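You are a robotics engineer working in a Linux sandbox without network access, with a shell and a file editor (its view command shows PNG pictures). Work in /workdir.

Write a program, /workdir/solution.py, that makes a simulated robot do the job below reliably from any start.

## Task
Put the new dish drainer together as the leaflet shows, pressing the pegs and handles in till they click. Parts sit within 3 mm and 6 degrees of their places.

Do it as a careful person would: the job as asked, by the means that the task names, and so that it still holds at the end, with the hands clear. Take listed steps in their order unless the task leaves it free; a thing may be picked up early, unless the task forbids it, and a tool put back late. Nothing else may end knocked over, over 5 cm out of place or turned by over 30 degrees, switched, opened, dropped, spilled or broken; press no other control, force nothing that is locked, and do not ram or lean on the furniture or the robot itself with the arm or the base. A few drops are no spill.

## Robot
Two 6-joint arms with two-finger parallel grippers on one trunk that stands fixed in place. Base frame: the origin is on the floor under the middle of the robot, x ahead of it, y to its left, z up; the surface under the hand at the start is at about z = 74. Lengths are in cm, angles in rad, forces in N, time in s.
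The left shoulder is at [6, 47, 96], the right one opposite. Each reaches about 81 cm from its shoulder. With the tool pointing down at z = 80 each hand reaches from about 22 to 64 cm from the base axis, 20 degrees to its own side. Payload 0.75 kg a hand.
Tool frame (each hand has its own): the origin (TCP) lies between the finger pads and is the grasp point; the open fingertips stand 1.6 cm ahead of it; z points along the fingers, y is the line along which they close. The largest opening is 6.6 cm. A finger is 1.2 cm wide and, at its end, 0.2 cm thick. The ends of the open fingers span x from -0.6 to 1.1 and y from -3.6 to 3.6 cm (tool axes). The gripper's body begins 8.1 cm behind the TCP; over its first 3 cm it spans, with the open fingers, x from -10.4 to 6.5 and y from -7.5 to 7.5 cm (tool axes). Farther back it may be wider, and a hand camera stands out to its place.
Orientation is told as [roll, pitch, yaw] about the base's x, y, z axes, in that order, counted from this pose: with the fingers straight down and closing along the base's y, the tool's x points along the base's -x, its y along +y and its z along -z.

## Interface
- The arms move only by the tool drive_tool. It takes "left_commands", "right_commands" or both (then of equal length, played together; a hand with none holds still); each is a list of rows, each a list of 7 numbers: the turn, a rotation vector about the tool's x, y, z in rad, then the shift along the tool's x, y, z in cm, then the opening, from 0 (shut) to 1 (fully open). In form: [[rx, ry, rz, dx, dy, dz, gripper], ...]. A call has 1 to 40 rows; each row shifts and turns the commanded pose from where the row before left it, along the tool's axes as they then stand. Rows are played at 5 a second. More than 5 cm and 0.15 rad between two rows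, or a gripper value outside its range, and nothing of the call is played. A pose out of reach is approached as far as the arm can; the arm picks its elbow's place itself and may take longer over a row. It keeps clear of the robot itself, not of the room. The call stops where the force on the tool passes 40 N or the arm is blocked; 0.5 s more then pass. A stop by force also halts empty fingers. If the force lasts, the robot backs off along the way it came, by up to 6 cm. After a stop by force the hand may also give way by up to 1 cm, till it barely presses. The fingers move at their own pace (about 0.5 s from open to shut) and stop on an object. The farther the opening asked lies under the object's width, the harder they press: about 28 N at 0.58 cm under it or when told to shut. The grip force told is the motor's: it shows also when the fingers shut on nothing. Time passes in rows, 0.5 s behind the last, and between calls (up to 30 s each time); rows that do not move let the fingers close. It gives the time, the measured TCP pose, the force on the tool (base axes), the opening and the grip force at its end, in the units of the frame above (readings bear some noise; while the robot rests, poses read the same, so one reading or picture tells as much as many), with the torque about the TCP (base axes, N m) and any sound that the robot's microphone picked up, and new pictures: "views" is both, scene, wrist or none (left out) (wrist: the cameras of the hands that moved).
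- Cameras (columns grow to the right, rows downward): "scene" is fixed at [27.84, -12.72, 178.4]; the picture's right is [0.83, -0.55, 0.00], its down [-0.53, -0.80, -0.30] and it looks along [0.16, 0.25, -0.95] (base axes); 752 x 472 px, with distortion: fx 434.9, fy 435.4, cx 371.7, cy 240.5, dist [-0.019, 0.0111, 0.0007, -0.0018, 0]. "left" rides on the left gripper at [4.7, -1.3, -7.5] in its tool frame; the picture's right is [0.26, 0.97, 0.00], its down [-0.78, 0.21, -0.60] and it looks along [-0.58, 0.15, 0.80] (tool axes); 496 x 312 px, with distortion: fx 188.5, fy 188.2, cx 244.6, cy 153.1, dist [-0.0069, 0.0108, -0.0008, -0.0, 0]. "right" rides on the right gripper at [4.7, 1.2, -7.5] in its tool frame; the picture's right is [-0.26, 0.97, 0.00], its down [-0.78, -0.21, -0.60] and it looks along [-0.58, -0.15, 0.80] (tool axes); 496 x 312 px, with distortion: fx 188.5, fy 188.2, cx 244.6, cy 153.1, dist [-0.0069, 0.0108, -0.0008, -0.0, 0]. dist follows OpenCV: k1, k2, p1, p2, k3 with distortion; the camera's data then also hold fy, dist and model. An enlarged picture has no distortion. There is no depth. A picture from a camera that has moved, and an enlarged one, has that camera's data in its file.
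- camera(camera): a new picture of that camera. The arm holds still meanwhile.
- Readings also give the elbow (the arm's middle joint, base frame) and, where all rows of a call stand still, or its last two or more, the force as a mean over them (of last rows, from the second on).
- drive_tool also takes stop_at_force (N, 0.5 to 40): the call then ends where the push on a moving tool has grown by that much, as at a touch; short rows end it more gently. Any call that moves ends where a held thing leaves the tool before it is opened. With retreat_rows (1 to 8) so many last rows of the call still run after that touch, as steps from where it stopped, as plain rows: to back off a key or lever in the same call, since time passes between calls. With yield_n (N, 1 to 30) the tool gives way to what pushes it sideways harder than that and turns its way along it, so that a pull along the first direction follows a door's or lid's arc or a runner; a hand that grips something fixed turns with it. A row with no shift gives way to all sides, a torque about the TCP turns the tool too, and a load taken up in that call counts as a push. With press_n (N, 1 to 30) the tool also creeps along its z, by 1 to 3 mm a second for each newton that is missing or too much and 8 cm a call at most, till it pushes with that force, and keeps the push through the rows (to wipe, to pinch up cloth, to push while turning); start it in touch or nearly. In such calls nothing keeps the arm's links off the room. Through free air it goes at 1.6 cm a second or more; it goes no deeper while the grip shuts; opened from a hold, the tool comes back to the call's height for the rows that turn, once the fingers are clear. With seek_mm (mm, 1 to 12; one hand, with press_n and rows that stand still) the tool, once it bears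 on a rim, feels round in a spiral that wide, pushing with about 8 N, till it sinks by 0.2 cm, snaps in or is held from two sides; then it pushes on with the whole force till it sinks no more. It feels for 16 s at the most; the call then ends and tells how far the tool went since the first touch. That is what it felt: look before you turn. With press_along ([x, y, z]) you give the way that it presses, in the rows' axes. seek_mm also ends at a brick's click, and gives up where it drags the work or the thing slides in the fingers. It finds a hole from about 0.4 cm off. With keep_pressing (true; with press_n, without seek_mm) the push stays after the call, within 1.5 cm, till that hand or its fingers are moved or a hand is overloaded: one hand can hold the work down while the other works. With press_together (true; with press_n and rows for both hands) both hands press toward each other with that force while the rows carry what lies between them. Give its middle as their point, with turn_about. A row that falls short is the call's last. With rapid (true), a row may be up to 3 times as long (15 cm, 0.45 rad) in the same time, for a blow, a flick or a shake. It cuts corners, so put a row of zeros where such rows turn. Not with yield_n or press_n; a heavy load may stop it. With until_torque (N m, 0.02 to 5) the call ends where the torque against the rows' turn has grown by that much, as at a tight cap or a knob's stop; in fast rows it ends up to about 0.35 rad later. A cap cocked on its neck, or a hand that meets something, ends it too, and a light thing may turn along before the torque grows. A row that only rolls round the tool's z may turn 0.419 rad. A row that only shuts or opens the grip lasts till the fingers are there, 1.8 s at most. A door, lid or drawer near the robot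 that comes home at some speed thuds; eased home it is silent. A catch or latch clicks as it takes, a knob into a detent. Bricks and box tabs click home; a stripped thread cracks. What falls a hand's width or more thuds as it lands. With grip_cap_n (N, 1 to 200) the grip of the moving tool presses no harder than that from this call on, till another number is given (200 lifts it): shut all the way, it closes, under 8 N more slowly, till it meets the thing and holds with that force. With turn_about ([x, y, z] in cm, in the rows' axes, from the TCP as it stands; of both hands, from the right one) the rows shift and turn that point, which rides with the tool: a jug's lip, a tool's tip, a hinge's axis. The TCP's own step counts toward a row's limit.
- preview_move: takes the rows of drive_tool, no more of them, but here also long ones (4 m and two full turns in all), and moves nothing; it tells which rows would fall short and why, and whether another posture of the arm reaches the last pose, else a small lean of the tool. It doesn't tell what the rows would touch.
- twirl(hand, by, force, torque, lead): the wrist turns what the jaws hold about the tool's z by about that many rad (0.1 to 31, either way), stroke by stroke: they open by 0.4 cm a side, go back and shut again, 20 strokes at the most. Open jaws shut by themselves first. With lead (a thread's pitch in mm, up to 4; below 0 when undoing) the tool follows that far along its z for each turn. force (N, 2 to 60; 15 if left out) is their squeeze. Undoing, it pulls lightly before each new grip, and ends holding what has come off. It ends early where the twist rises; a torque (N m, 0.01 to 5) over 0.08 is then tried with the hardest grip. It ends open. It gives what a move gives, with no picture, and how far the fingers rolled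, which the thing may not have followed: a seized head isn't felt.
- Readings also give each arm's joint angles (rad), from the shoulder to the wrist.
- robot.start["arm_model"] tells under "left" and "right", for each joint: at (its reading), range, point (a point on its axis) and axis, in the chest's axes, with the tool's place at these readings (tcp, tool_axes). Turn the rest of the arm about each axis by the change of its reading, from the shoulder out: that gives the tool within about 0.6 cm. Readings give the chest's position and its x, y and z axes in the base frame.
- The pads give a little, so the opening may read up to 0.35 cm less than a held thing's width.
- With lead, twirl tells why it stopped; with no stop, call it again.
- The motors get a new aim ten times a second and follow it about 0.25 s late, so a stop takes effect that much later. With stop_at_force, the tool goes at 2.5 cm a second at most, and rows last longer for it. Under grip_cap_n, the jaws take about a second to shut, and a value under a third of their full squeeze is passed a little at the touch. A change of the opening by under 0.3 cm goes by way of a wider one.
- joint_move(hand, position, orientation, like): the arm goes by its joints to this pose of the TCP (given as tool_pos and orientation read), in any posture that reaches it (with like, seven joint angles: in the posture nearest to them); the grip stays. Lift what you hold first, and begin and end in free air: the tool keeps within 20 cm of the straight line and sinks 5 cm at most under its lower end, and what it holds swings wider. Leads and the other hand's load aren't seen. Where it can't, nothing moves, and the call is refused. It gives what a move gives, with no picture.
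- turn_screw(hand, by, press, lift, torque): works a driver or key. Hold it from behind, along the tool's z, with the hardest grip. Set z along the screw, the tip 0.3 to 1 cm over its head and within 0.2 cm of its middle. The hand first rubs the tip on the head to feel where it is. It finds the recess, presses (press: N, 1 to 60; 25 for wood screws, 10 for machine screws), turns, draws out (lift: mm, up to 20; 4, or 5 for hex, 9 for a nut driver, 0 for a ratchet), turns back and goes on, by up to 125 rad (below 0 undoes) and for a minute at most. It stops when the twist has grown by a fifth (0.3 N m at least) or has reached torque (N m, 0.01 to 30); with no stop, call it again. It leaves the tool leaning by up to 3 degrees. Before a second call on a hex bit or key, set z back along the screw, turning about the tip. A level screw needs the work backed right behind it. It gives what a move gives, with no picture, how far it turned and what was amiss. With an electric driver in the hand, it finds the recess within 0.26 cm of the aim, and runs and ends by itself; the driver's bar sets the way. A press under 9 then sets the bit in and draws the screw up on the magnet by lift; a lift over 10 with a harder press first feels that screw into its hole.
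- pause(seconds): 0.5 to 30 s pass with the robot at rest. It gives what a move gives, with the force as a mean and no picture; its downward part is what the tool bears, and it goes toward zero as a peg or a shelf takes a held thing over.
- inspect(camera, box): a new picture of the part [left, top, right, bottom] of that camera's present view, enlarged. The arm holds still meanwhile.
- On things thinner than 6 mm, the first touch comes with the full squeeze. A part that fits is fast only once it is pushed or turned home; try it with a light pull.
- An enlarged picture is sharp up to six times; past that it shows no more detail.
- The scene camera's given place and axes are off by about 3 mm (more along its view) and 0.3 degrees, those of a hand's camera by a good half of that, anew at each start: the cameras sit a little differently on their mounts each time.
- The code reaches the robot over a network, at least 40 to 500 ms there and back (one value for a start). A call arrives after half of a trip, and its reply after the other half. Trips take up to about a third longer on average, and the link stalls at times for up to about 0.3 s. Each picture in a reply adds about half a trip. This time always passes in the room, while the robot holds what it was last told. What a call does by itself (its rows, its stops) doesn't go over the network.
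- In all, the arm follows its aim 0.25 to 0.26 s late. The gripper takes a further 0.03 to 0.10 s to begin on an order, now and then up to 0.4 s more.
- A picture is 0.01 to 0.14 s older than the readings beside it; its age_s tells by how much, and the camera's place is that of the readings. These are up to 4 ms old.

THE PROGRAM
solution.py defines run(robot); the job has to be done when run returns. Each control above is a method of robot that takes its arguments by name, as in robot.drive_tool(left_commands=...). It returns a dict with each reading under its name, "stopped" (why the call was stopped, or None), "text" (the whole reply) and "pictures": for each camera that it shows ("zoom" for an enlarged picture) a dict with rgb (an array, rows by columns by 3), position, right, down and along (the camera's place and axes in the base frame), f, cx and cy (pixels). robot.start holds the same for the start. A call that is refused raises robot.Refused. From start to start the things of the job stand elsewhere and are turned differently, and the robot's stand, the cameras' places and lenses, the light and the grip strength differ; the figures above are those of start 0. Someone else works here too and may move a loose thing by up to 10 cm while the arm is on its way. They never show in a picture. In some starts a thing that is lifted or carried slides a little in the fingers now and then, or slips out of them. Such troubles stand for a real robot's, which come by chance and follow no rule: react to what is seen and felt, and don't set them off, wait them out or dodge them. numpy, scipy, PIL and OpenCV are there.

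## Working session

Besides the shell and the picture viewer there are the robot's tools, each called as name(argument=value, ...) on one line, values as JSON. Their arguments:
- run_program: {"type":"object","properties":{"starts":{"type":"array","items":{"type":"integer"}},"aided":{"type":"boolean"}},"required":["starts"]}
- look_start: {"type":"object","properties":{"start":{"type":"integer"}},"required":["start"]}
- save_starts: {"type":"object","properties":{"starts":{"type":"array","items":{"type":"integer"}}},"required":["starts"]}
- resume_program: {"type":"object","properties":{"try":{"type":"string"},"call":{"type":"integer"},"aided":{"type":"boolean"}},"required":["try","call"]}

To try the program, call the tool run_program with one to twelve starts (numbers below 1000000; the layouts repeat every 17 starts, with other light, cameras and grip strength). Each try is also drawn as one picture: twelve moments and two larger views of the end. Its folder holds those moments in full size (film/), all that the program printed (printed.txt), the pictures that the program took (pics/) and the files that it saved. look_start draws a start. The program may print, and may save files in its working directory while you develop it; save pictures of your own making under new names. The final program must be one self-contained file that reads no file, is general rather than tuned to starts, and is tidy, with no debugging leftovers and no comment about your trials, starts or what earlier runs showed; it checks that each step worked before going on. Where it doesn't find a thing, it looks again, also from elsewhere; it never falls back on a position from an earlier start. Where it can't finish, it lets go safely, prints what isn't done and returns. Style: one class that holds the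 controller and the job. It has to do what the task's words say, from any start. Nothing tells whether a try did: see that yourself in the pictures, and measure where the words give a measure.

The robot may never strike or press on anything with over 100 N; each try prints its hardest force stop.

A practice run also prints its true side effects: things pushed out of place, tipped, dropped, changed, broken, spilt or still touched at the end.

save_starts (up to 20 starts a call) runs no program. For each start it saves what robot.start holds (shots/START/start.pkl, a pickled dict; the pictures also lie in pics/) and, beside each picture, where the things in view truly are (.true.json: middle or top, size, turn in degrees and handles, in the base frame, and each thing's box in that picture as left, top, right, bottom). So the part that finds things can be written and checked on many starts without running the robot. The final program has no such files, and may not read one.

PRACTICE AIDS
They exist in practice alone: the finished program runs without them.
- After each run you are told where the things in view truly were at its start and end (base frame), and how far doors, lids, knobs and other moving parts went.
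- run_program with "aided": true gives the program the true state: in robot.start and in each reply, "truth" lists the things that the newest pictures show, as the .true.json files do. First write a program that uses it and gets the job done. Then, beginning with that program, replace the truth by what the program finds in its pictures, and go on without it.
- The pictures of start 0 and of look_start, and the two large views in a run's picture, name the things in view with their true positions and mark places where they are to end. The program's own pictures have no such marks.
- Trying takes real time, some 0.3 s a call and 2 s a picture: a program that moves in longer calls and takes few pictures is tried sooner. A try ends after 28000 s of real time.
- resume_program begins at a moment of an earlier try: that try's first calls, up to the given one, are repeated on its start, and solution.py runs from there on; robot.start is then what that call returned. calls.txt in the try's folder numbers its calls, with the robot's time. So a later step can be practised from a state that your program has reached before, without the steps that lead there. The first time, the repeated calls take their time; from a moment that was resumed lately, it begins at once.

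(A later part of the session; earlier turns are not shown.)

View /workdir/a.png

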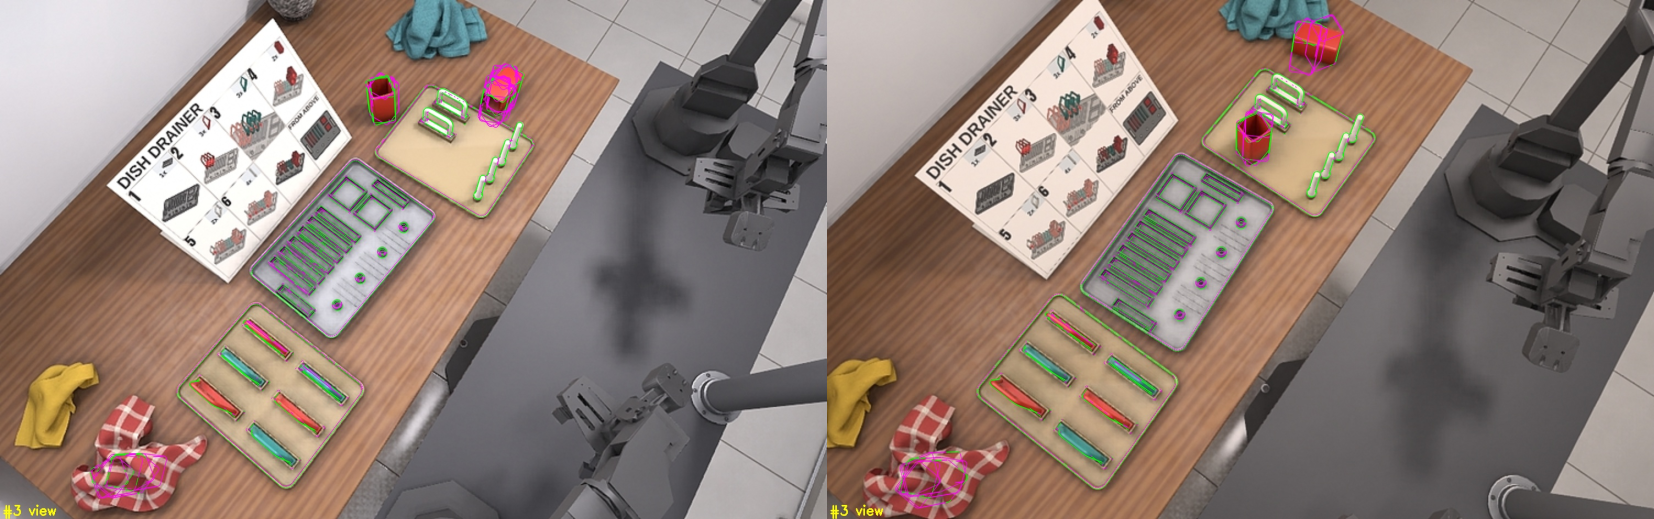

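```bash
cd /workdir; wc -l dev/*.py; cat dev/mk.sh; cat dev/a_geom.py dev/b_model.py
```

```text
    78 dev/a_geom.py
    18 dev/b1.py
   159 dev/b_model.py
   158 dev/b_model_param.py
     3 dev/build.py
   274 dev/c_vision.py
    62 dev/cal0.py
    56 dev/cal1.py
    11 dev/cal2.py
   123 dev/d_arm.py
    41 dev/e1.py
   301 dev/e2.py
   228 dev/e3.py
   146 dev/e4.py
    40 dev/e5.py
   107 dev/e_survey.py
   197 dev/e_zplan.py
     4 dev/ed.py
   797 dev/f_job.py
   103 dev/g_dev.py
    19 dev/h1.py
    15 dev/h2.py
    10 dev/h3.py
    46 dev/h4.py
    31 dev/ld.py
    30 dev/lint.py
    38 dev/mot.py
    44 dev/p1.py
    17 dev/p2.py
    17 dev/p3.py
     9 dev/p4.py
    46 dev/p5.py
    18 dev/p6.py
    17 dev/p7.py
     6 dev/q1.py
    26 dev/q10.py
    10 dev/q11.py
     9 dev/q12.py
    48 dev/q13.py
    12 dev/q14.py
     7 dev/q2.py
     9 dev/q3.py
    10 dev/q4.py
    51 dev/q5.py
    40 dev/q6.py
    56 dev/q7.py
    41 dev/q8.py
    37 dev/q9.py
    78 dev/r1.py
    19 dev/rect.py
    11 dev/s1.py
    18 dev/s2.py
    16 dev/s3.py
     9 dev/seg.py
    13 dev/seg2.py
    13 dev/sheet.py
    17 dev/st.py
    25 dev/st2.py
    22 dev/st3.py
    16 dev/t1.py
    18 dev/t2.py
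    18 dev/t3.py
    16 dev/t4.py
    20 dev/top.py
    22 dev/util.py
    27 dev/v1.py
    32 dev/v2.py
     9 dev/v3.py
    21 dev/v4.py
     6 dev/vc.py
     4 dev/vs.py
    16 dev/x1.py
     9 dev/x2.py
    28 dev/x3.py
    14 dev/x4.py
    31 dev/x5.py
    17 dev/x6.py
    65 dev/x7.py
     1 dev/x8.py
  4256 total
cd /workdir; python dev/build.py a_geom.py b_model.py c_vision.py d_arm.py $(ls dev | grep '^e_.*py$') f_job.py g_dev.py $1 && python -c "import ast;ast.parse(open('solution.py').read())"; date
import math
import re
from types import SimpleNamespace

import cv2
import numpy as np
from scipy.sparse import csr_matrix
from scipy.sparse.csgraph import dijkstra
from scipy.spatial.transform import Rotation

# ---------------------------------------------------------------- rigid motions

UP = np.array([0.0, 0.0, 1.0])
TOOL_DOWN = np.diag([-1.0, 1.0, -1.0, 1.0])


def pose(place=(0, 0, 0), turn=(0, 0, 0)):
    """4 x 4 pose from a place and a rotation vector."""
    T = np.eye(4)
    T[:3, :3] = cv2.Rodrigues(np.asarray(turn, float))[0]
    T[:3, 3] = place
    return T


def flat(x, y, z, yaw=0.0):
    return pose((x, y, z), (0, 0, yaw))


def inverse(T):
    out = np.eye(4)
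    out[:3, :3] = T[:3, :3].T
    out[:3, 3] = -T[:3, :3].T @ T[:3, 3]
    return out


def carry(T, points):
    return np.asarray(points, float) @ T[:3, :3].T + T[:3, 3]


def turn_of(T):
    return Rotation.from_matrix(T[:3, :3]).as_rotvec()


def yaw_of(T):
    return math.atan2(T[1, 0], T[0, 0])


def tilt_of(T):
    return math.acos(min(1.0, max(-1.0, T[2, 2])))


def wrap(angle, period=2 * math.pi):
    return (angle + period / 2) % period - period / 2


def unit(v):
    return v / np.maximum(np.linalg.norm(v, axis=-1, keepdims=True), 1e-9)


def moved(T, step):
    """T, or each of an array of poses, shifted by step[:3] and turned about its own origin by step[3:], in the outer axes."""
    out = T.copy()
    out[..., :3, :3] = pose(turn=step[3:])[:3, :3] @ T[..., :3, :3]
    out[..., :3, 3] += step[:3]
    return out


def step_between(A, B):
    """The step with which moved() takes A to B."""
    return np.r_[B[:3, 3] - A[:3, 3], turn_of(B @ inverse(A))]


def lifted(T, height, aside=(0, 0)):
    out = T.copy()
    out[..., :3, 3] += [*aside, height]
    return out


# ---------------------------------------------------------------- shapes

# An edge is sought in one of these picture channels.
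LIGHT, RED, TEAL, GLOW, PALE, WARM = range(6)
# Shades of faces, darkest first; only their order counts.
WALL, TOP, FLOOR, BRIM = 1, 2, 3, 4


def ring(hx, hy, radius, spacing):
    """Points and outward normals round a rounded rectangle of these half sizes."""
    points, normals = [], []
    for k in range(4):
        along, out = (hx, hy) if k % 2 else (hy, hx)
        n = np.array([math.cos(k * math.pi / 2), math.sin(k * math.pi / 2)])
        t = np.array([-n[1], n[0]])
        half = along - radius
        if half > 0.05:
            count = max(2, round(2 * half / spacing))
            for s in (np.arange(count) + 0.5) / count * 2 - 1:
                points.append(out * n + s * half * t)
                normals.append(n)
        if radius > 0.05:
            count = max(4, round(radius * math.pi / 2 / spacing))
            for a in (np.arange(count) + 0.5) / count * math.pi / 2:
                m = math.cos(a) * n + math.sin(a) * t
                points.append((out - radius) * n + half * t + radius * m)
                normals.append(m)
    pad = np.zeros((len(points), 1))
    return np.hstack([points, pad]), np.hstack([normals, pad])


def swept(size, profile, at=(0, 0), outline=None, crease=LIGHT, spacing=0.4):
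    """Edge samples of a cross-section swept round a rounded rectangle.

    profile: corners (inset, height, shade of the face that follows), from the outside inward.
    The first and the last one only give the direction of the faces beside them.
    A row of the result: point, tangent, two face normals, the two ways off the edge along these
    faces, their shades, convex or not, channel of the outline (-1: by shade), channel of the crease.
    """
    rows = []
    for before, (inset, z, shade), after in zip(profile, profile[1:], profile[2:]):
        points, n = ring(size[0] - inset, size[1] - inset, max(size[2] - inset, 0), spacing)
        a = unit(np.array([inset - before[0], z - before[1]]))
        b = unit(np.array([after[0] - inset, after[1] - z]))
        tags = [before[2], shade, a[0] * b[1] < a[1] * b[0], -1 if outline is None else outline, crease]
        rows.append(np.hstack([points + [at[0], at[1], z], np.cross(UP, n),
                               a[1] * n + a[0] * UP, b[1] * n + b[0] * UP,
                               a[0] * n - a[1] * UP, b[1] * UP - b[0] * n, np.tile(tags, (len(n), 1))]))
    return np.vstack(rows)


def rod(path, radius, channel, spacing=0.25):
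    """Samples along a round rod: centre, tangent, radius, channel of its outline."""
    path = np.asarray(path, float)
    run = np.r_[0, np.cumsum(np.linalg.norm(np.diff(path, axis=0), axis=1))]
    marks = np.concatenate([np.linspace(a, b, max(1, round((b - a) / spacing)), endpoint=False) for a, b in zip(run, run[1:])] + [run[-1:]])
    centres = np.column_stack([np.interp(marks, run, path[:, k]) for k in range(3)])
    radii = np.interp(marks, run[[0, -1]], np.broadcast_to(radius, 2))
    return np.column_stack([centres, unit(np.gradient(centres, axis=0)), radii, np.full(len(marks), channel)])


def block(hx, hy, radius, low, high):
    """Corners of a convex upright block."""
    rim = ring(hx, hy, max(radius, 0.06), 50)[0]
    return np.vstack([rim + low * UP, rim + high * UP])


def walls(size, thick, high, at=(0, 0)):
    """The four walls round a rectangle as boxes (low corner, high corner)."""
    hx, hy = size[:2]
    spans = [(-hx, -hy, thick - hx, hy), (hx - thick, -hy, hx, hy), (-hx, -hy, hx, thick - hy), (-hx, hy - thick, hx, hy)]
    return [[x0 + at[0], y0 + at[1], 0, x1 + at[0], y1 + at[1], high] for x0, y0, x1, y1 in spans]


def shape(edges, rods=(), blocks=(), boxes=()):
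    """edges and rods show in pictures, blocks and boxes hide what lies behind them, balls are kept clear of."""
    edges, rods = np.vstack(edges), np.vstack([np.zeros((0, 8)), *rods])
    high = edges[edges[:, 2] > 5, :3][::3]
    balls = np.vstack([rods[::2, [0, 1, 2, 6]], np.column_stack([high, np.zeros(len(high))])])
    return SimpleNamespace(edges=edges, rods=rods, blocks=list(blocks), boxes=np.reshape(boxes, (-1, 6)), balls=balls)


def dish_shape(size, high, sockets):
    """A shallow dish with a rim, and with bevelled sockets (place, half sizes) on its floor."""
    rim = [(0, 0, TOP), (0, high, BRIM), (RIM, high, TOP), (RIM, FLOOR_Z, FLOOR)]
    profile = [(-1, FLOOR_Z, FLOOR), (0, FLOOR_Z, WALL), (0, MOUTH_Z, TOP), (0.21, MOUTH_Z, TOP),
               (0.38, MOUTH_Z - 0.17, WALL), (0.38, FLOOR_Z, FLOOR), (0.5, FLOOR_Z, FLOOR)]
    edges, boxes = [swept(size, rim, outline=LIGHT)], walls(size, RIM, high)
    for at, half in sockets:
        edges.append(swept(half, profile, at, spacing=0.2 if half[2] else 0.4))
        if not half[2]:
            boxes += walls(half, 0.38, MOUTH_Z - 0.17, at)
    return shape(edges, boxes=boxes)


def arch(spread, shoulder, height, radius, bend, channel):
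    """The bent rod of a hoop or a handle. It runs along x and stands on a bar, under whose middle the origin lies."""
    start, corner = np.array([spread, 0, BAR_Z]), np.array([shoulder, 0, height - radius])
    a, b = corner + bend * unit(start - corner), corner - [bend, 0, 0]
    half = [start] + [(1 - s) ** 2 * a + 2 * s * (1 - s) * corner + s * s * b for s in np.linspace(0, 1, 19)]
    return rod(half + [p * [-1, 1, 1] for p in half[::-1]], radius, channel)


def hoop_shape(height, bend, channel):
    bar = swept((5.2, 0.6, 0), [(0.4, 0, TOP), (0, 0, TOP), (0, BAR_Z, TOP), (0.4, BAR_Z, TOP)], outline=channel, spacing=0.25)
    return shape([bar], [arch(4.58, 2.8, height, 0.35, bend, channel)], [block(5.2, 0.6, 0, 0, BAR_Z)])


def handle_shape():
    """The hand sees a handle end-on, so the ends of its bar are sampled most densely."""
    profile = [(0.4, 0, WALL), (0, 0, WALL), (0, BAR_Z, TOP), (0.4, BAR_Z, TOP)]
    bar = np.vstack([swept((4.0, 0.63, 0), profile[k:k + 3], outline=channel, spacing=0.08) for k, channel in enumerate((WARM, LIGHT))])
    bar = bar[(np.abs(bar[:, 0]) > 3.1) | (np.arange(len(bar)) % 2 == 0)]
    return shape([bar], [arch(3.3, 3.3, 6.38, 0.49, 1.42, PALE)], [block(4.0, 0.63, 0, 0, BAR_Z)])


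def peg_shape():
    collar = swept((0.88,) * 3, [(0.4, 1.25, TOP), (0, 1.25, TOP), (0, 1.74, TOP), (0.2, 2.0, TOP)], outline=PALE, spacing=0.12)
    cap = swept((0.6,) * 3, [(0, 5, TOP), (0, 9.1, TOP), (0.08, 9.27, TOP), (0.25, 9.35, TOP), (0.55, 9.35, TOP)], outline=PALE, spacing=0.15)
    return shape([collar, cap], [rod([(0, 0, 2.2), (0, 0, 8.9)], (0.68, 0.6), PALE)],
                 [block(0.88, 0.88, 0.88, 1.25, 1.74), block(0.5, 0.5, 0.5, 0, 1.25)])


def cup_shape():
    profile = [(0.4, 0, WALL), (0.15, 0, WALL), (0, 0.15, WALL), (0, 9.47, TOP), (0.25, 9.47, WALL), (0.25, 5, WALL)]
    corners = [rod([(x, y, 0.3), (x, y, 9.3)], 0.6, RED) for x in (-2, 2) for y in (-2, 2)]
    return shape([swept((2.6, 2.6, 0.6), profile, outline=RED, crease=GLOW, spacing=0.25)], corners, [block(2.6, 2.6, 0.6, 0.1, 9.5)])


def fingers_shape():
    """The outline of the wide open fingers near their tips as the hand's camera sees it, in the tool's axes."""
    lines = [((1.32, 4.73, -1.0), (0.79, 3.59, 1.65), (1, 0.3, 0.5), 14), ((0.79, 3.3, 1.65), (-0.15, 3.3, 1.65), (0, 0, 1), 6),
             ((-0.15, 3.3, 1.65), (-1.83, 3.75, -3.0), (-1, 0, 0.3), 20)]
    rows = []
    for *vectors, count in lines:
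        for a, b, out in np.array([vectors, vectors]) * [[[1, 1, 1]], [[1, -1, 1]]]:
            rows += [np.r_[a + s * (b - a), unit(b - a), -UP, -UP, out, out, 1, 0, 0, -1, GLOW] for s in np.linspace(0.1, 0.9, count)]
    return shape([np.array(rows)])


TABLE_Z, FLOOR_Z, MOUTH_Z, BAR_Z, RIM = 74.0, 0.4, 1.6, 1.42, 0.27
QUARTER = math.pi / 2

# Where the parts go, in the leaflet's order: kind, place on the base (x toward the cups) and turn.
SEATS = ([("tall", -11.8 + 2.9 * k, 4.2, QUARTER) for k in range(3)] + [("low", -11.8 + 2.9 * k, 4.2, QUARTER) for k in range(3, 6)]
         + [("cup", 9.5, y, 0) for y in (0.2, 7.2)] + [("handle", x, 0, QUARTER) for x in (-15.2, 15.2)]
         + [("peg", x, -7.2, 0) for x in (-10.8, -3.6, 3.6, 10.8)])
SOCKET = dict(tall=(1.0, 5.6, 0), low=(1.0, 5.6, 0), cup=(3.01, 3.01, 0), handle=(1.0, 4.4, 0), peg=(0.95, 0.95, 0.95))

# Where the packing trays hold them.
HOLDERS = dict(hoop_tray=[("tall" if (x > 0) == (y != 0) else "low", x, y) for x in (-7, 7) for y in (-7, 0, 7)],
               peg_tray=[("handle", 6, y) for y in (-2, -8)] + [("peg", -10.5, y) for y in (-7.5, -2.5, 2.5, 7.5)])
HOLDER = dict(tall=(5.68, 1.06, 0), low=(5.68, 1.06, 0), handle=(4.47, 1.06, 0), peg=(0.94, 0.94, 0.94))

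SHAPES = dict(base=dish_shape((17, 11.5, 1.65), 2.22, [((x, y), SOCKET[kind]) for kind, x, y, _ in SEATS]),
              tall=hoop_shape(9.28, 1.05, RED), low=hoop_shape(6.5, 1.0, TEAL), handle=handle_shape(), peg=peg_shape(), cup=cup_shape(), fingers=fingers_shape(),
              **{tray: dish_shape((14.5, 11.5, 1.8), 1.3, [((x, y), HOLDER[kind]) for kind, x, y in held]) for tray, held in HOLDERS.items()})
```

```bash
cd /workdir; cat dev/c_vision.py dev/d_arm.py
```

```text
# ---------------------------------------------------------------- pictures


def make_view(picture):
    """An undistorted picture with its camera's pose and the channels in which edges are sought."""
    T = np.eye(4)
    T[:3, :3] = Rotation.from_matrix(np.column_stack([picture[k] for k in ("right", "down", "along")])).as_matrix()
    T[:3, 3] = picture["position"]
    rgb = picture["rgb"].astype(np.float32)
    r, g, b = cv2.split(rgb)
    channels = [np.log(0.4 * g + 0.6 * b + 30),
                1.5 * np.clip((r - g) / (r + g + 20), 0.1, 0.6),
                1.5 * np.clip((g - r) / (r + g + 20), 0.0, 0.5),
                np.log(r + 30),
                4 * np.log(b + 200) - 2 * np.log(r + 200),
                2 * np.log(r + 30) - 1.2 * np.log(b + 30)]
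    return SimpleNamespace(T=T, f=picture["f"], centre=np.array([picture["cx"], picture["cy"]]), rgb=rgb,
                           channels=channels, slopes={}, fits=[], hidden=np.zeros(r.shape, np.uint8), fingers=None)


def slopes(view, blur):
    """Gradients (channel, row, column, 2) of the view at this blur, scaled to the height of a step."""
    if blur not in view.slopes:
        soft = [cv2.GaussianBlur(c, (0, 0), blur) for c in view.channels]
        gain = 2.5 * math.hypot(blur, 0.9) / 8
        view.slopes[blur] = np.stack([np.dstack([cv2.Sobel(c, -1, 1, 0), cv2.Sobel(c, -1, 0, 1)]) for c in soft]) * gain
    return view.slopes[blur]


def project(view, points):
    """Pixels and depths of points."""
    q = (np.asarray(points, float) - view.T[:3, 3]) @ view.T[:3, :3]
    depth = np.maximum(q[..., 2], 0.5)
    return view.centre + view.f * q[..., :2] / depth[..., None], depth


def lookup(image, pixels, outside=0):
    """The image's values at the nearest pixels."""
    x, y = np.rint(np.clip(pixels, -1, 9999)).astype(int).T
    inside = (x >= 0) & (y >= 0) & (x < image.shape[1]) & (y < image.shape[0])
    return np.where(inside, image[np.where(inside, y, 0), np.where(inside, x, 0)], outside).T


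def paint_hull(mask, pixels):
    corners = np.rint(np.clip(pixels, -8000, 8000) * 8).astype(np.int32)
    cv2.fillConvexPoly(mask, cv2.convexHull(corners), 1, shift=3)


def silhouette(view, kind, T, whole=True):
    """The pixels that the thing covers, or its rods alone."""
    mask = np.zeros_like(view.hidden)
    form = SHAPES[kind]
    for corners in form.blocks * whole:
        pixels, depth = project(view, carry(T, corners))
        if depth.min() > 1:
            paint_hull(mask, pixels)
    if len(form.rods):
        centres = carry(T, form.rods[:, :3])
        across = unit(np.cross(centres - view.T[:3, 3], view.T[:3, 1]))
        other = unit(np.cross(across, centres - view.T[:3, 3]))
        angles = np.arange(12)[:, None, None] * math.pi / 6
        pixels, depth = project(view, centres + form.rods[:, 6:7] * (np.cos(angles) * across + np.sin(angles) * other))
        for k in np.flatnonzero(depth.min(axis=0) > 1):
            paint_hull(mask, pixels[:, k])
    return mask


def grown(mask, pixels):
    size = 2 * max(1, round(pixels)) + 1
    return cv2.dilate(mask, np.ones((size, size), np.uint8))


def edges_of(view, kind, T, hidden=None, above=-1.0):
    """The edges that a thing at T shows in the view: point, tangent, way to the brighter side (own axes), channel."""
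    form = SHAPES[kind]
    eye = carry(inverse(T), view.T[:3, 3])
    e = form.edges
    sight = unit(eye - e[:, :3])
    first, second = (e[:, 6:9] * sight).sum(1) > 0.06, (e[:, 9:12] * sight).sum(1) > 0.06
    both, outline = first & second, (first != second) & (e[:, 20] > 0)
    contrast = np.where(both, e[:, 18] - e[:, 19], np.where(e[:, 21] >= 0, 1, np.where(first, e[:, 18], e[:, 19]) - FLOOR))
    side = np.where(first[:, None], e[:, 12:15], e[:, 15:18]) * np.sign(contrast)[:, None]
    channel = np.where(both, e[:, 22], np.maximum(e[:, 21], LIGHT))
    rows = [np.column_stack([e[:, :6], side, channel, outline])[(both | outline) & (contrast != 0)]]
    r = form.rods
    sight = unit(eye - r[:, :3])
    across = np.cross(r[:, 3:6], sight)
    slant = np.linalg.norm(across, axis=1)
    sides = [(r[slant > 0.12], sign * unit(across[slant > 0.12])) for sign in (-1, 1)]
    for k in np.flatnonzero((slant[1:-1] < np.minimum(slant[:-2], slant[2:]) - 1e-4) & (slant[1:-1] < 0.14)) + 1:
        sides.append((r[[k] * 24], unit(np.cross(ring(1, 1, 1, 0.26)[1], sight[k]))))
    for centres, out in sides:
        along = unit(np.cross(out, eye - centres[:, :3]))
        rows.append(np.column_stack([centres[:, :3] + centres[:, 6:7] * out, along, -out, centres[:, 7], np.ones(len(out))]))
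    rows = np.vstack(rows)
    pixels, normals, depth = edge_pixels(view, rows, T)
    covered = view.hidden if hidden is None else view.hidden | hidden
    keep = (lookup(covered, pixels + 3 * normals, 1) == 0) & (lookup(covered, pixels - 3 * normals, 1) == 0)
    keep &= (depth > 2) & (rows[:, 2] > above)
    if form.blocks:
        keep &= (rows[:, 10] == 0) | (lookup(silhouette(view, kind, T, kind != "handle"), pixels - 2.5 * normals) == 0)
    rows = rows[keep]
    if view.fingers:
        mount, opening = view.fingers
        rays = mount[:3, 3] + np.linspace(0.25, 0.97, 30)[:, None, None] * (carry(mount @ inverse(view.T) @ T, rows[:, :3]) - mount[:3, 3])
        rows = rows[hand_gaps(rays, opening + 0.24 * (1.6 - rays[..., 2]))[:2].min(axis=(0, 1)) > 0]
    if len(form.boxes):
        ray = eye - rows[:, None, :3]
        ray[np.abs(ray) < 1e-6] = 1e-6
        a, b = (form.boxes[:, :3] + 0.04 - rows[:, None, :3]) / ray, (form.boxes[:, 3:] - 0.04 - rows[:, None, :3]) / ray
        enter, leave = np.minimum(a, b).max(2), np.maximum(a, b).min(2)
        rows = rows[~((enter < leave) & (enter > 0)).any(1)]
    return rows


def edge_pixels(view, rows, T):
    """Pixels of the edges, their normals in the picture (toward the brighter side) and their depths."""
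    points = carry(T, rows[:, :3])
    pixels, depth = project(view, points)
    along = project(view, points + 0.02 * rows[:, 3:6] @ T[:3, :3].T)[0] - pixels
    side = project(view, points + 0.02 * rows[:, 6:9] @ T[:3, :3].T)[0] - pixels
    normals = unit(along[:, ::-1] * [1, -1])
    return pixels, normals * np.where((normals * side).sum(1) < 0, -1, 1)[:, None], depth


def match_edges(view, rows, T, reach):
    """For each edge: its pixel, its normal, the way along that to the best edge in the picture, and that one's weight."""
    pixels, normals, _ = edge_pixels(view, rows, T)
    blur = 2.0 if reach > 7 else 1.0
    ways = np.arange(-math.ceil(reach) - 1, math.ceil(reach) + 2)
    probes = (pixels[:, None] + ways[None, :, None] * normals[:, None]).astype(np.float32)
    found = np.zeros(probes.shape, np.float32)
    for channel in np.unique(rows[:, 9]).astype(int):
        mine = rows[:, 9] == channel
        found[mine] = cv2.remap(slopes(view, blur)[channel], probes[mine], None, cv2.INTER_LINEAR)
    rise = (found * normals[:, None]).sum(2)
    rise = np.where(rows[:, 9:10] == PALE, np.abs(rise), rise)
    straight = rise > 0.88 * np.linalg.norm(found, axis=2)
    left, mid, right = rise[:, :-2], rise[:, 1:-1], rise[:, 2:]
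    worth = np.clip((mid - 0.03) / 0.12, 0, 1) * straight[:, 1:-1] * (mid >= left) * (mid > right)
    best = np.argmax(worth * np.sqrt(np.clip(mid, 0, 0.6)) * np.exp(-(ways[1:-1] / reach) ** 2), axis=1)
    k = np.arange(len(rows)), best
    fine = 0.5 * (left[k] - right[k]) / np.minimum(left[k] - 2 * mid[k] + right[k], -1e-6)
    return pixels, normals, ways[1:-1][best] + np.clip(fine, -0.5, 0.5), worth[k]


def edge_rates(view, rows, T, normals, pivot):
    """How far each edge moves along its normal for a shift, and a turn about the pivot (outer axes)."""
    points = carry(T, rows[:, :3])
    pixels, depth = project(view, points)
    slant = ((pixels - view.centre) * normals).sum(1) / view.f
    rate = np.column_stack([normals, -slant]) @ view.T[:3, :3].T * (view.f / depth)[:, None]
    return np.hstack([rate, np.cross(points - pivot, rate)])


def refine(view, rows, T, prior, spread, reaches):
    """Moves T till its edges lie on the picture's. prior: the expected pose's frame (T's own at that pose, pivot) and spread."""
    expected, frame = prior
    axes = np.kron(np.eye(2), frame[:3, :3])
    stiffness = axes @ np.diag(1 / np.square(spread)) @ axes.T
    offset = inverse(expected) @ frame
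    for reach in reaches:
        _, normals, way, weight = match_edges(view, rows, T, reach)
        here = T @ offset
        rates, gone = edge_rates(view, rows, T, normals, here[:3, 3]), step_between(frame, here)
        step, scale = np.zeros(6), max(0.7, reach / 4)
        for soft in (2.0, 1.4, 1.0, 1.0):
            w = weight / (1 + ((way - rates @ step) / (soft * scale)) ** 2) ** 2 / (2.5 * scale) ** 2
            step = np.linalg.solve(rates.T * w @ rates + stiffness, rates.T * w @ way - stiffness @ gone)
        T = moved(here, step) @ inverse(offset)
    return pose(T[:3, 3], turn_of(T))


def agreement(view, rows, T):
    """The share of the edges that the picture shows in their places."""
    if len(rows) < 12:
        return 0.0
    _, _, way, weight = match_edges(view, rows, T, 2.5)
    return float(np.mean(np.sqrt(weight) * np.exp(-(way / 1.5) ** 2)))


def hide_fingers(view, tool, opening):
    """Marks the pixels of a hand's view that its own fingers cover."""
    wedge = [(x, y, z) for z, xs, ys in ((1.65, (-0.4, 0.9), (0, 0.3)), (-4.4, (-2.6, 2.7), (0, 2.2))) for x in xs for y in ys]
    root = [(x, y, z) for z, xs in ((-4.0, (-3.0, 2.5)), (-5.0, (-3.0, 2.9)), (-6.6, (-3.0, 2.3))) for x in xs for y in (0, 4.4)]
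    for side in (-1, 1):
        for corners in (wedge, root):
            paint_hull(view.hidden, project(view, carry(tool, (np.array(corners) + [0, opening / 2, 0]) * [1, side, 1]))[0])
    view.hidden = grown(view.hidden, 2)


def grid(*axes):
    return np.stack(np.meshgrid(*axes, indexing="ij"), -1).reshape(-1, len(axes))


def span(reach, step):
    count = math.floor(reach / step + 0.5)
    return np.arange(-count, count + 1) * step


def likely_steps(view, rows, T, pivot, steps, slack, count):
    """Those few of the steps (shift, turn about the pivot) that best lay the edges within slack pixels of the picture's."""
    rows = rows[np.random.default_rng(0).permutation(len(rows))[:260]]
    _, normals, _ = edge_pixels(view, rows, T)
    sectors = np.rint(np.arctan2(normals[:, 1], normals[:, 0]) * 8 / math.pi).astype(int) % 16
    kinds, index = np.unique(rows[:, 9].astype(int) * 16 + sectors, return_inverse=True)
    maps = []
    for kind in kinds:
        slope = slopes(view, 1.3)[kind // 16]
        rise = slope @ np.float32([math.cos(kind * math.pi / 8), math.sin(kind * math.pi / 8)])
        rise = np.abs(rise) if kind // 16 == PALE else rise
        fit = np.clip((rise - 0.04) / 0.2, 0, 1) * (rise > 0.92 * cv2.magnitude(slope[..., 0].copy(), slope[..., 1].copy()))
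        fit = cv2.GaussianBlur(cv2.dilate(fit, np.ones((2 * slack - 1,) * 2, np.uint8)), (0, 0), slack / 2)
        fit -= 0.7 * cv2.blur(fit, (10 * slack + 1,) * 2)
        maps.append(cv2.copyMakeBorder(np.where(view.hidden > 0, np.float32(0), fit), 1, 1, 1, 1, cv2.BORDER_CONSTANT, value=0))
    maps, arms, scores = np.array(maps), (carry(T, rows[:, :3]) - pivot).astype(np.float32), []
    for chunk in np.array_split(steps, len(steps) // 1500 + 1):
        turns = (view.T[:3, :3].T @ Rotation.from_rotvec(chunk[:, 3:]).as_matrix()).astype(np.float32)
        q = turns @ arms.T + ((pivot + chunk[:, :3] - view.T[:3, 3]) @ view.T[:3, :3]).astype(np.float32)[:, :, None]
        scale = view.f / np.maximum(q[:, 2], 0.5)
        x = np.clip(q[:, 0] * scale + view.centre[0] + 1.5, 0, maps.shape[2] - 1).astype(np.int32)
        y = np.clip(q[:, 1] * scale + view.centre[1] + 1.5, 0, maps.shape[1] - 1).astype(np.int32)
        scores.append(maps[index, y, x].mean(1))
    scores, best = np.concatenate(scores), []
    middle = arms[:: max(1, len(arms) // 6)]
    places = steps[:, None, :3] + np.cross(steps[:, None, 3:], middle)
    apart = 4 * slack * np.linalg.norm(middle.mean(0) + pivot - view.T[:3, 3]) / view.f
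    for _ in range(count):
        k = int(np.argmax(scores))
        best.append(steps[k])
        scores[np.linalg.norm(places - places[k], axis=2).max(1) < apart] = -9
    return best


def about(pivot, step):
    """The motion that turns about the pivot and shifts, as a pose."""
    return pose(pivot + step[:3], step[3:]) @ pose(-pivot)


def scene_edges(view, things, others=()):
    """The edges of several things (kind, pose, height above which it shows) in the base frame, as far as nothing hides them."""
    eye, rows = view.T[:3, 3], []
    covers = [(np.linalg.norm(T[:3, 3] - eye), silhouette(view, kind, T)) for kind, T, _ in [*things, *others]]
    for k, (kind, T, above) in enumerate(things):
        hidden = np.zeros_like(view.hidden)
        for j, (far, cover) in enumerate(covers):
            if j != k and (far < covers[k][0] or not SHAPES[kind].blocks):
                hidden |= cover
        mine = edges_of(view, kind, T, hidden, above)
        mine[:, :9] = (mine[:, :9].reshape(-1, 3) @ T[:3, :3].T).reshape(-1, 9)
        mine[:, :3] += T[:3, 3]
        rows.append(mine)
    return np.vstack(rows)


def register(view, things, others, frame, spread, steps=(), slack=4):
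    """The motion that lays the things on the view, and how well. It is a small one in the frame, or near one of the steps."""
    still, pivot = np.eye(4), frame[:3, 3]
    rows = scene_edges(view, things, others)
    if len(rows) < 12:
        return still, 0.0
    tries = [still]
    if len(steps) > 1:
        tries += [about(pivot, step) for step in likely_steps(view, rows, still, pivot, steps, slack, 4)]
    tries = [refine(view, rows, E, (still, frame), spread, (10, 7, 5, 3)) for E in tries]
    E = max(tries, key=lambda E: agreement(view, rows, E))
    camera, view.T = view.T, inverse(E) @ view.T
    rows = scene_edges(view, things, others)
    view.T = camera
    E = refine(view, rows, E, (still, frame), spread, (4, 3, 2, 2))
    view.fits.append((rows, E))
    return E, agreement(view, rows, E)


# ---------------------------------------------------------------- the arms

SHOULDER = dict(left=np.array([6.0, 47.0, 96.0]), right=np.array([6.0, -47.0, 96.0]))
UPPER_ARM, FOREARM, HAND, STRETCHED = 30.6, 30.0, 20.0, 59.6
FULL_OPENING = 6.6
STIFFNESS = np.array([90, 240, 230, 25, 80, 10])  # N m per rad
# The robot keeps this hull of the hand (tool axes) out of its own body, which ends at this x and this z.
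HULL = np.vstack([grid([-1.8, 1.8], [-4.2, 4.2], [1.6]), grid([-3, 3], [-6.2, 6.2], [-2.5, -6]), grid([-3, 6.8], [-6.2, 6.2], [-8.3])])
BODY_ENDS = np.array([[18.3], [84.4]])


def wrist_of(hand, T):
    """The wrist's place from the shoulder, for one tool pose or an array of them."""
    return T[..., :3, 3] - HAND * T[..., :3, 2] - SHOULDER[hand]


def joints_of(hand, T):
    """Joint angles (first axis) that give the tool this pose, with the elbow up; the arm is stretched where it is too far."""
    x, y, z = np.moveaxis(wrist_of(hand, T), -1, 0)
    far = np.minimum(np.sqrt(x * x + y * y + z * z), STRETCHED)
    bend = np.arccos((far ** 2 - UPPER_ARM ** 2 - FOREARM ** 2) / (2 * UPPER_ARM * FOREARM))
    waist = np.arctan2(y, x)
    lift = np.arctan2(np.hypot(x, y), z) - np.arctan2(FOREARM * np.sin(bend), UPPER_ARM + FOREARM * np.cos(bend))
    c, s, down, out = (a[..., None] for a in (np.cos(waist), np.sin(waist), np.cos(lift + bend), np.sin(lift + bend)))
    ahead, aside = c * T[..., 0, :3] + s * T[..., 1, :3], c * T[..., 1, :3] - s * T[..., 0, :3]
    under, along = down * ahead - out * T[..., 2, :3], out * ahead + down * T[..., 2, :3]
    return np.array([waist, lift, bend, np.arctan2(aside[..., 2], under[..., 2]), np.arccos(np.clip(along[..., 2], -1, 1)),
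                     np.arctan2(along[..., 1], -along[..., 0])])


def strain(hand, T, margin=0.0):
    """A cost that is below 1 where the arm reaches the pose with room to spare."""
    q = joints_of(hand, T)
    far = np.linalg.norm(wrist_of(hand, T), axis=-1) + margin
    shares = [(far - 54) / 5, (30 - far) / 4, (abs(q[5]) - 2.3) / 0.5, (abs(q[3]) - 0.9) / 0.5, (0.8 - q[4]) / 0.4, (q[4] - 1.85) / 0.25]
    return np.max(shares, axis=0).clip(0) ** 4


def body_gap(T):
    """How far the hand stays from the robot's body, for one tool pose or an array of them."""
    return (T[..., ::2, :3] @ HULL.T + T[..., ::2, 3:] - BODY_ENDS).max(-2).min(-1)


def pose_of(hand, q):
    """The tool's pose at these joint angles."""
    return (flat(*SHOULDER[hand], q[0]) @ pose(turn=(0, q[1], 0)) @ pose((0, 0, UPPER_ARM), (0, q[2], 0))
            @ flat(0, 0, FOREARM, q[3]) @ pose(turn=(0, q[4], 0)) @ flat(0, 0, HAND, q[5]))


def joint_rates(hand, q):
    """The tool's step (rows) for a turn of each joint (columns)."""
    T = pose_of(hand, q)
    return np.column_stack([step_between(T, pose_of(hand, q + nudge)) for nudge in np.eye(6) * 1e-5]) / 1e-5


def play(q):
    """How far each joint's aim must lead before the joint follows, in rad. The shoulder's grows with its load."""
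    out = UPPER_ARM * math.sin(q[1]) + FOREARM * math.sin(q[1] + q[2])
    return np.array([0.003, 0.00026 * max(out, 25), 0.006, 0.004, 0.0035, 0.0035])


def tool_pose(place, orientation):
    T = pose(place)
    T[:3, :3] = Rotation.from_euler("xyz", orientation).as_matrix()
    return T @ TOOL_DOWN


def bearing(hand, T):
    x, y, _ = T[:3, 3] - SHOULDER[hand]
    return math.atan2(y, x)


def line(hand, A, B, pace):
    """Poses from A (left out) straight to B, turning the way that the wrist can."""
    ends = []
    for T in (A, B):
        angles = Rotation.from_matrix((T @ TOOL_DOWN)[:3, :3]).as_euler("xyz")
        angles[2] = bearing(hand, T) + wrap(angles[2] - bearing(hand, T))
        ends.append(np.r_[T[:3, 3], angles])
    way = ends[1] - ends[0]
    count = max(1, math.ceil(np.linalg.norm(way[:3]) / pace), math.ceil(np.linalg.norm(way[3:]) / (0.03 * pace)))
    return [tool_pose(*np.split(ends[0] + way * k / count, 2)) for k in range(1, count + 1)]


def rows_through(aims, opening):
    """The rows of drive_tool that lead from the first aim through the others."""
    rows = []
    for A, B in zip(aims, aims[1:]):
        step = inverse(A) @ B
        count = max(1, math.ceil(np.linalg.norm(step[:3, 3]) / 4.9), math.ceil(np.linalg.norm(turn_of(step)) / 0.145))
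        turn, shift = turn_of(step) / count, step[:3, 3] / count
        for k in range(count):
            rows.append([*turn.tolist(), *(shift @ pose(turn=k * turn)[:3, :3]).tolist(), min(1.0, max(0.0, opening / FULL_OPENING))])
    return rows


def hide_arm(view, hand, tool, elbow):
    """Marks the pixels of the scene camera's view that this arm covers."""
    joints = [(SHOULDER[hand] - 12 * UP, 11), (SHOULDER[hand], 5.5), (elbow, 6.8), (carry(tool, -HAND * UP), 5),
              (carry(tool, (-2.5, 0, -11)), 9.5), (tool[:3, 3], 3.5)]
    circle = ring(1, 1, 1, 0.4)[1] @ view.T[:3, :3].T
    for pair in zip(joints, joints[1:]):
        paint_hull(view.hidden, project(view, np.vstack([np.add(centre, radius * circle) for centre, radius in pair]))[0])


def hand_gaps(points, opening):
    """How far points (tool axes) lie outside the fingers, their roots, their rail, the camera and the gripper's body."""
    x, y, z = np.moveaxis(points, -1, 0)
    out, back, wide = np.abs(y) - opening / 2, 1.6 - z, np.abs(x - 0.25)
    pieces = [(-back, -out, 0.93 * (out - 0.2 - 0.39 * back), 0.95 * (wide - 0.6 - 0.34 * back), wide - 2.7, out - 4.4),
              (z + 4.1, wide - 2.7, -out, out - 4.4),
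              (z + 6.5, wide - 3.0, np.abs(y) - 7.5),
              (z + 6.4, np.abs(x - 4.7) - 2.0, np.abs(y) - 3.4),
              (z + 8.1, x - 6.5, -10.4 - x, np.abs(y) - 7.5)]
    return np.array([np.max(piece, axis=0) for piece in pieces])


def clearance(tool, opening, balls):
    """The gap between the hand and the nearest of these balls (centre, radius)."""
    near = balls[np.abs(balls[:, :3] - tool[:3, 3]).max(1) < 18]
    return float((hand_gaps((near[:, :3] - tool[:3, 3]) @ tool[:3, :3], opening) - near[:, 3]).min(initial=9))
```

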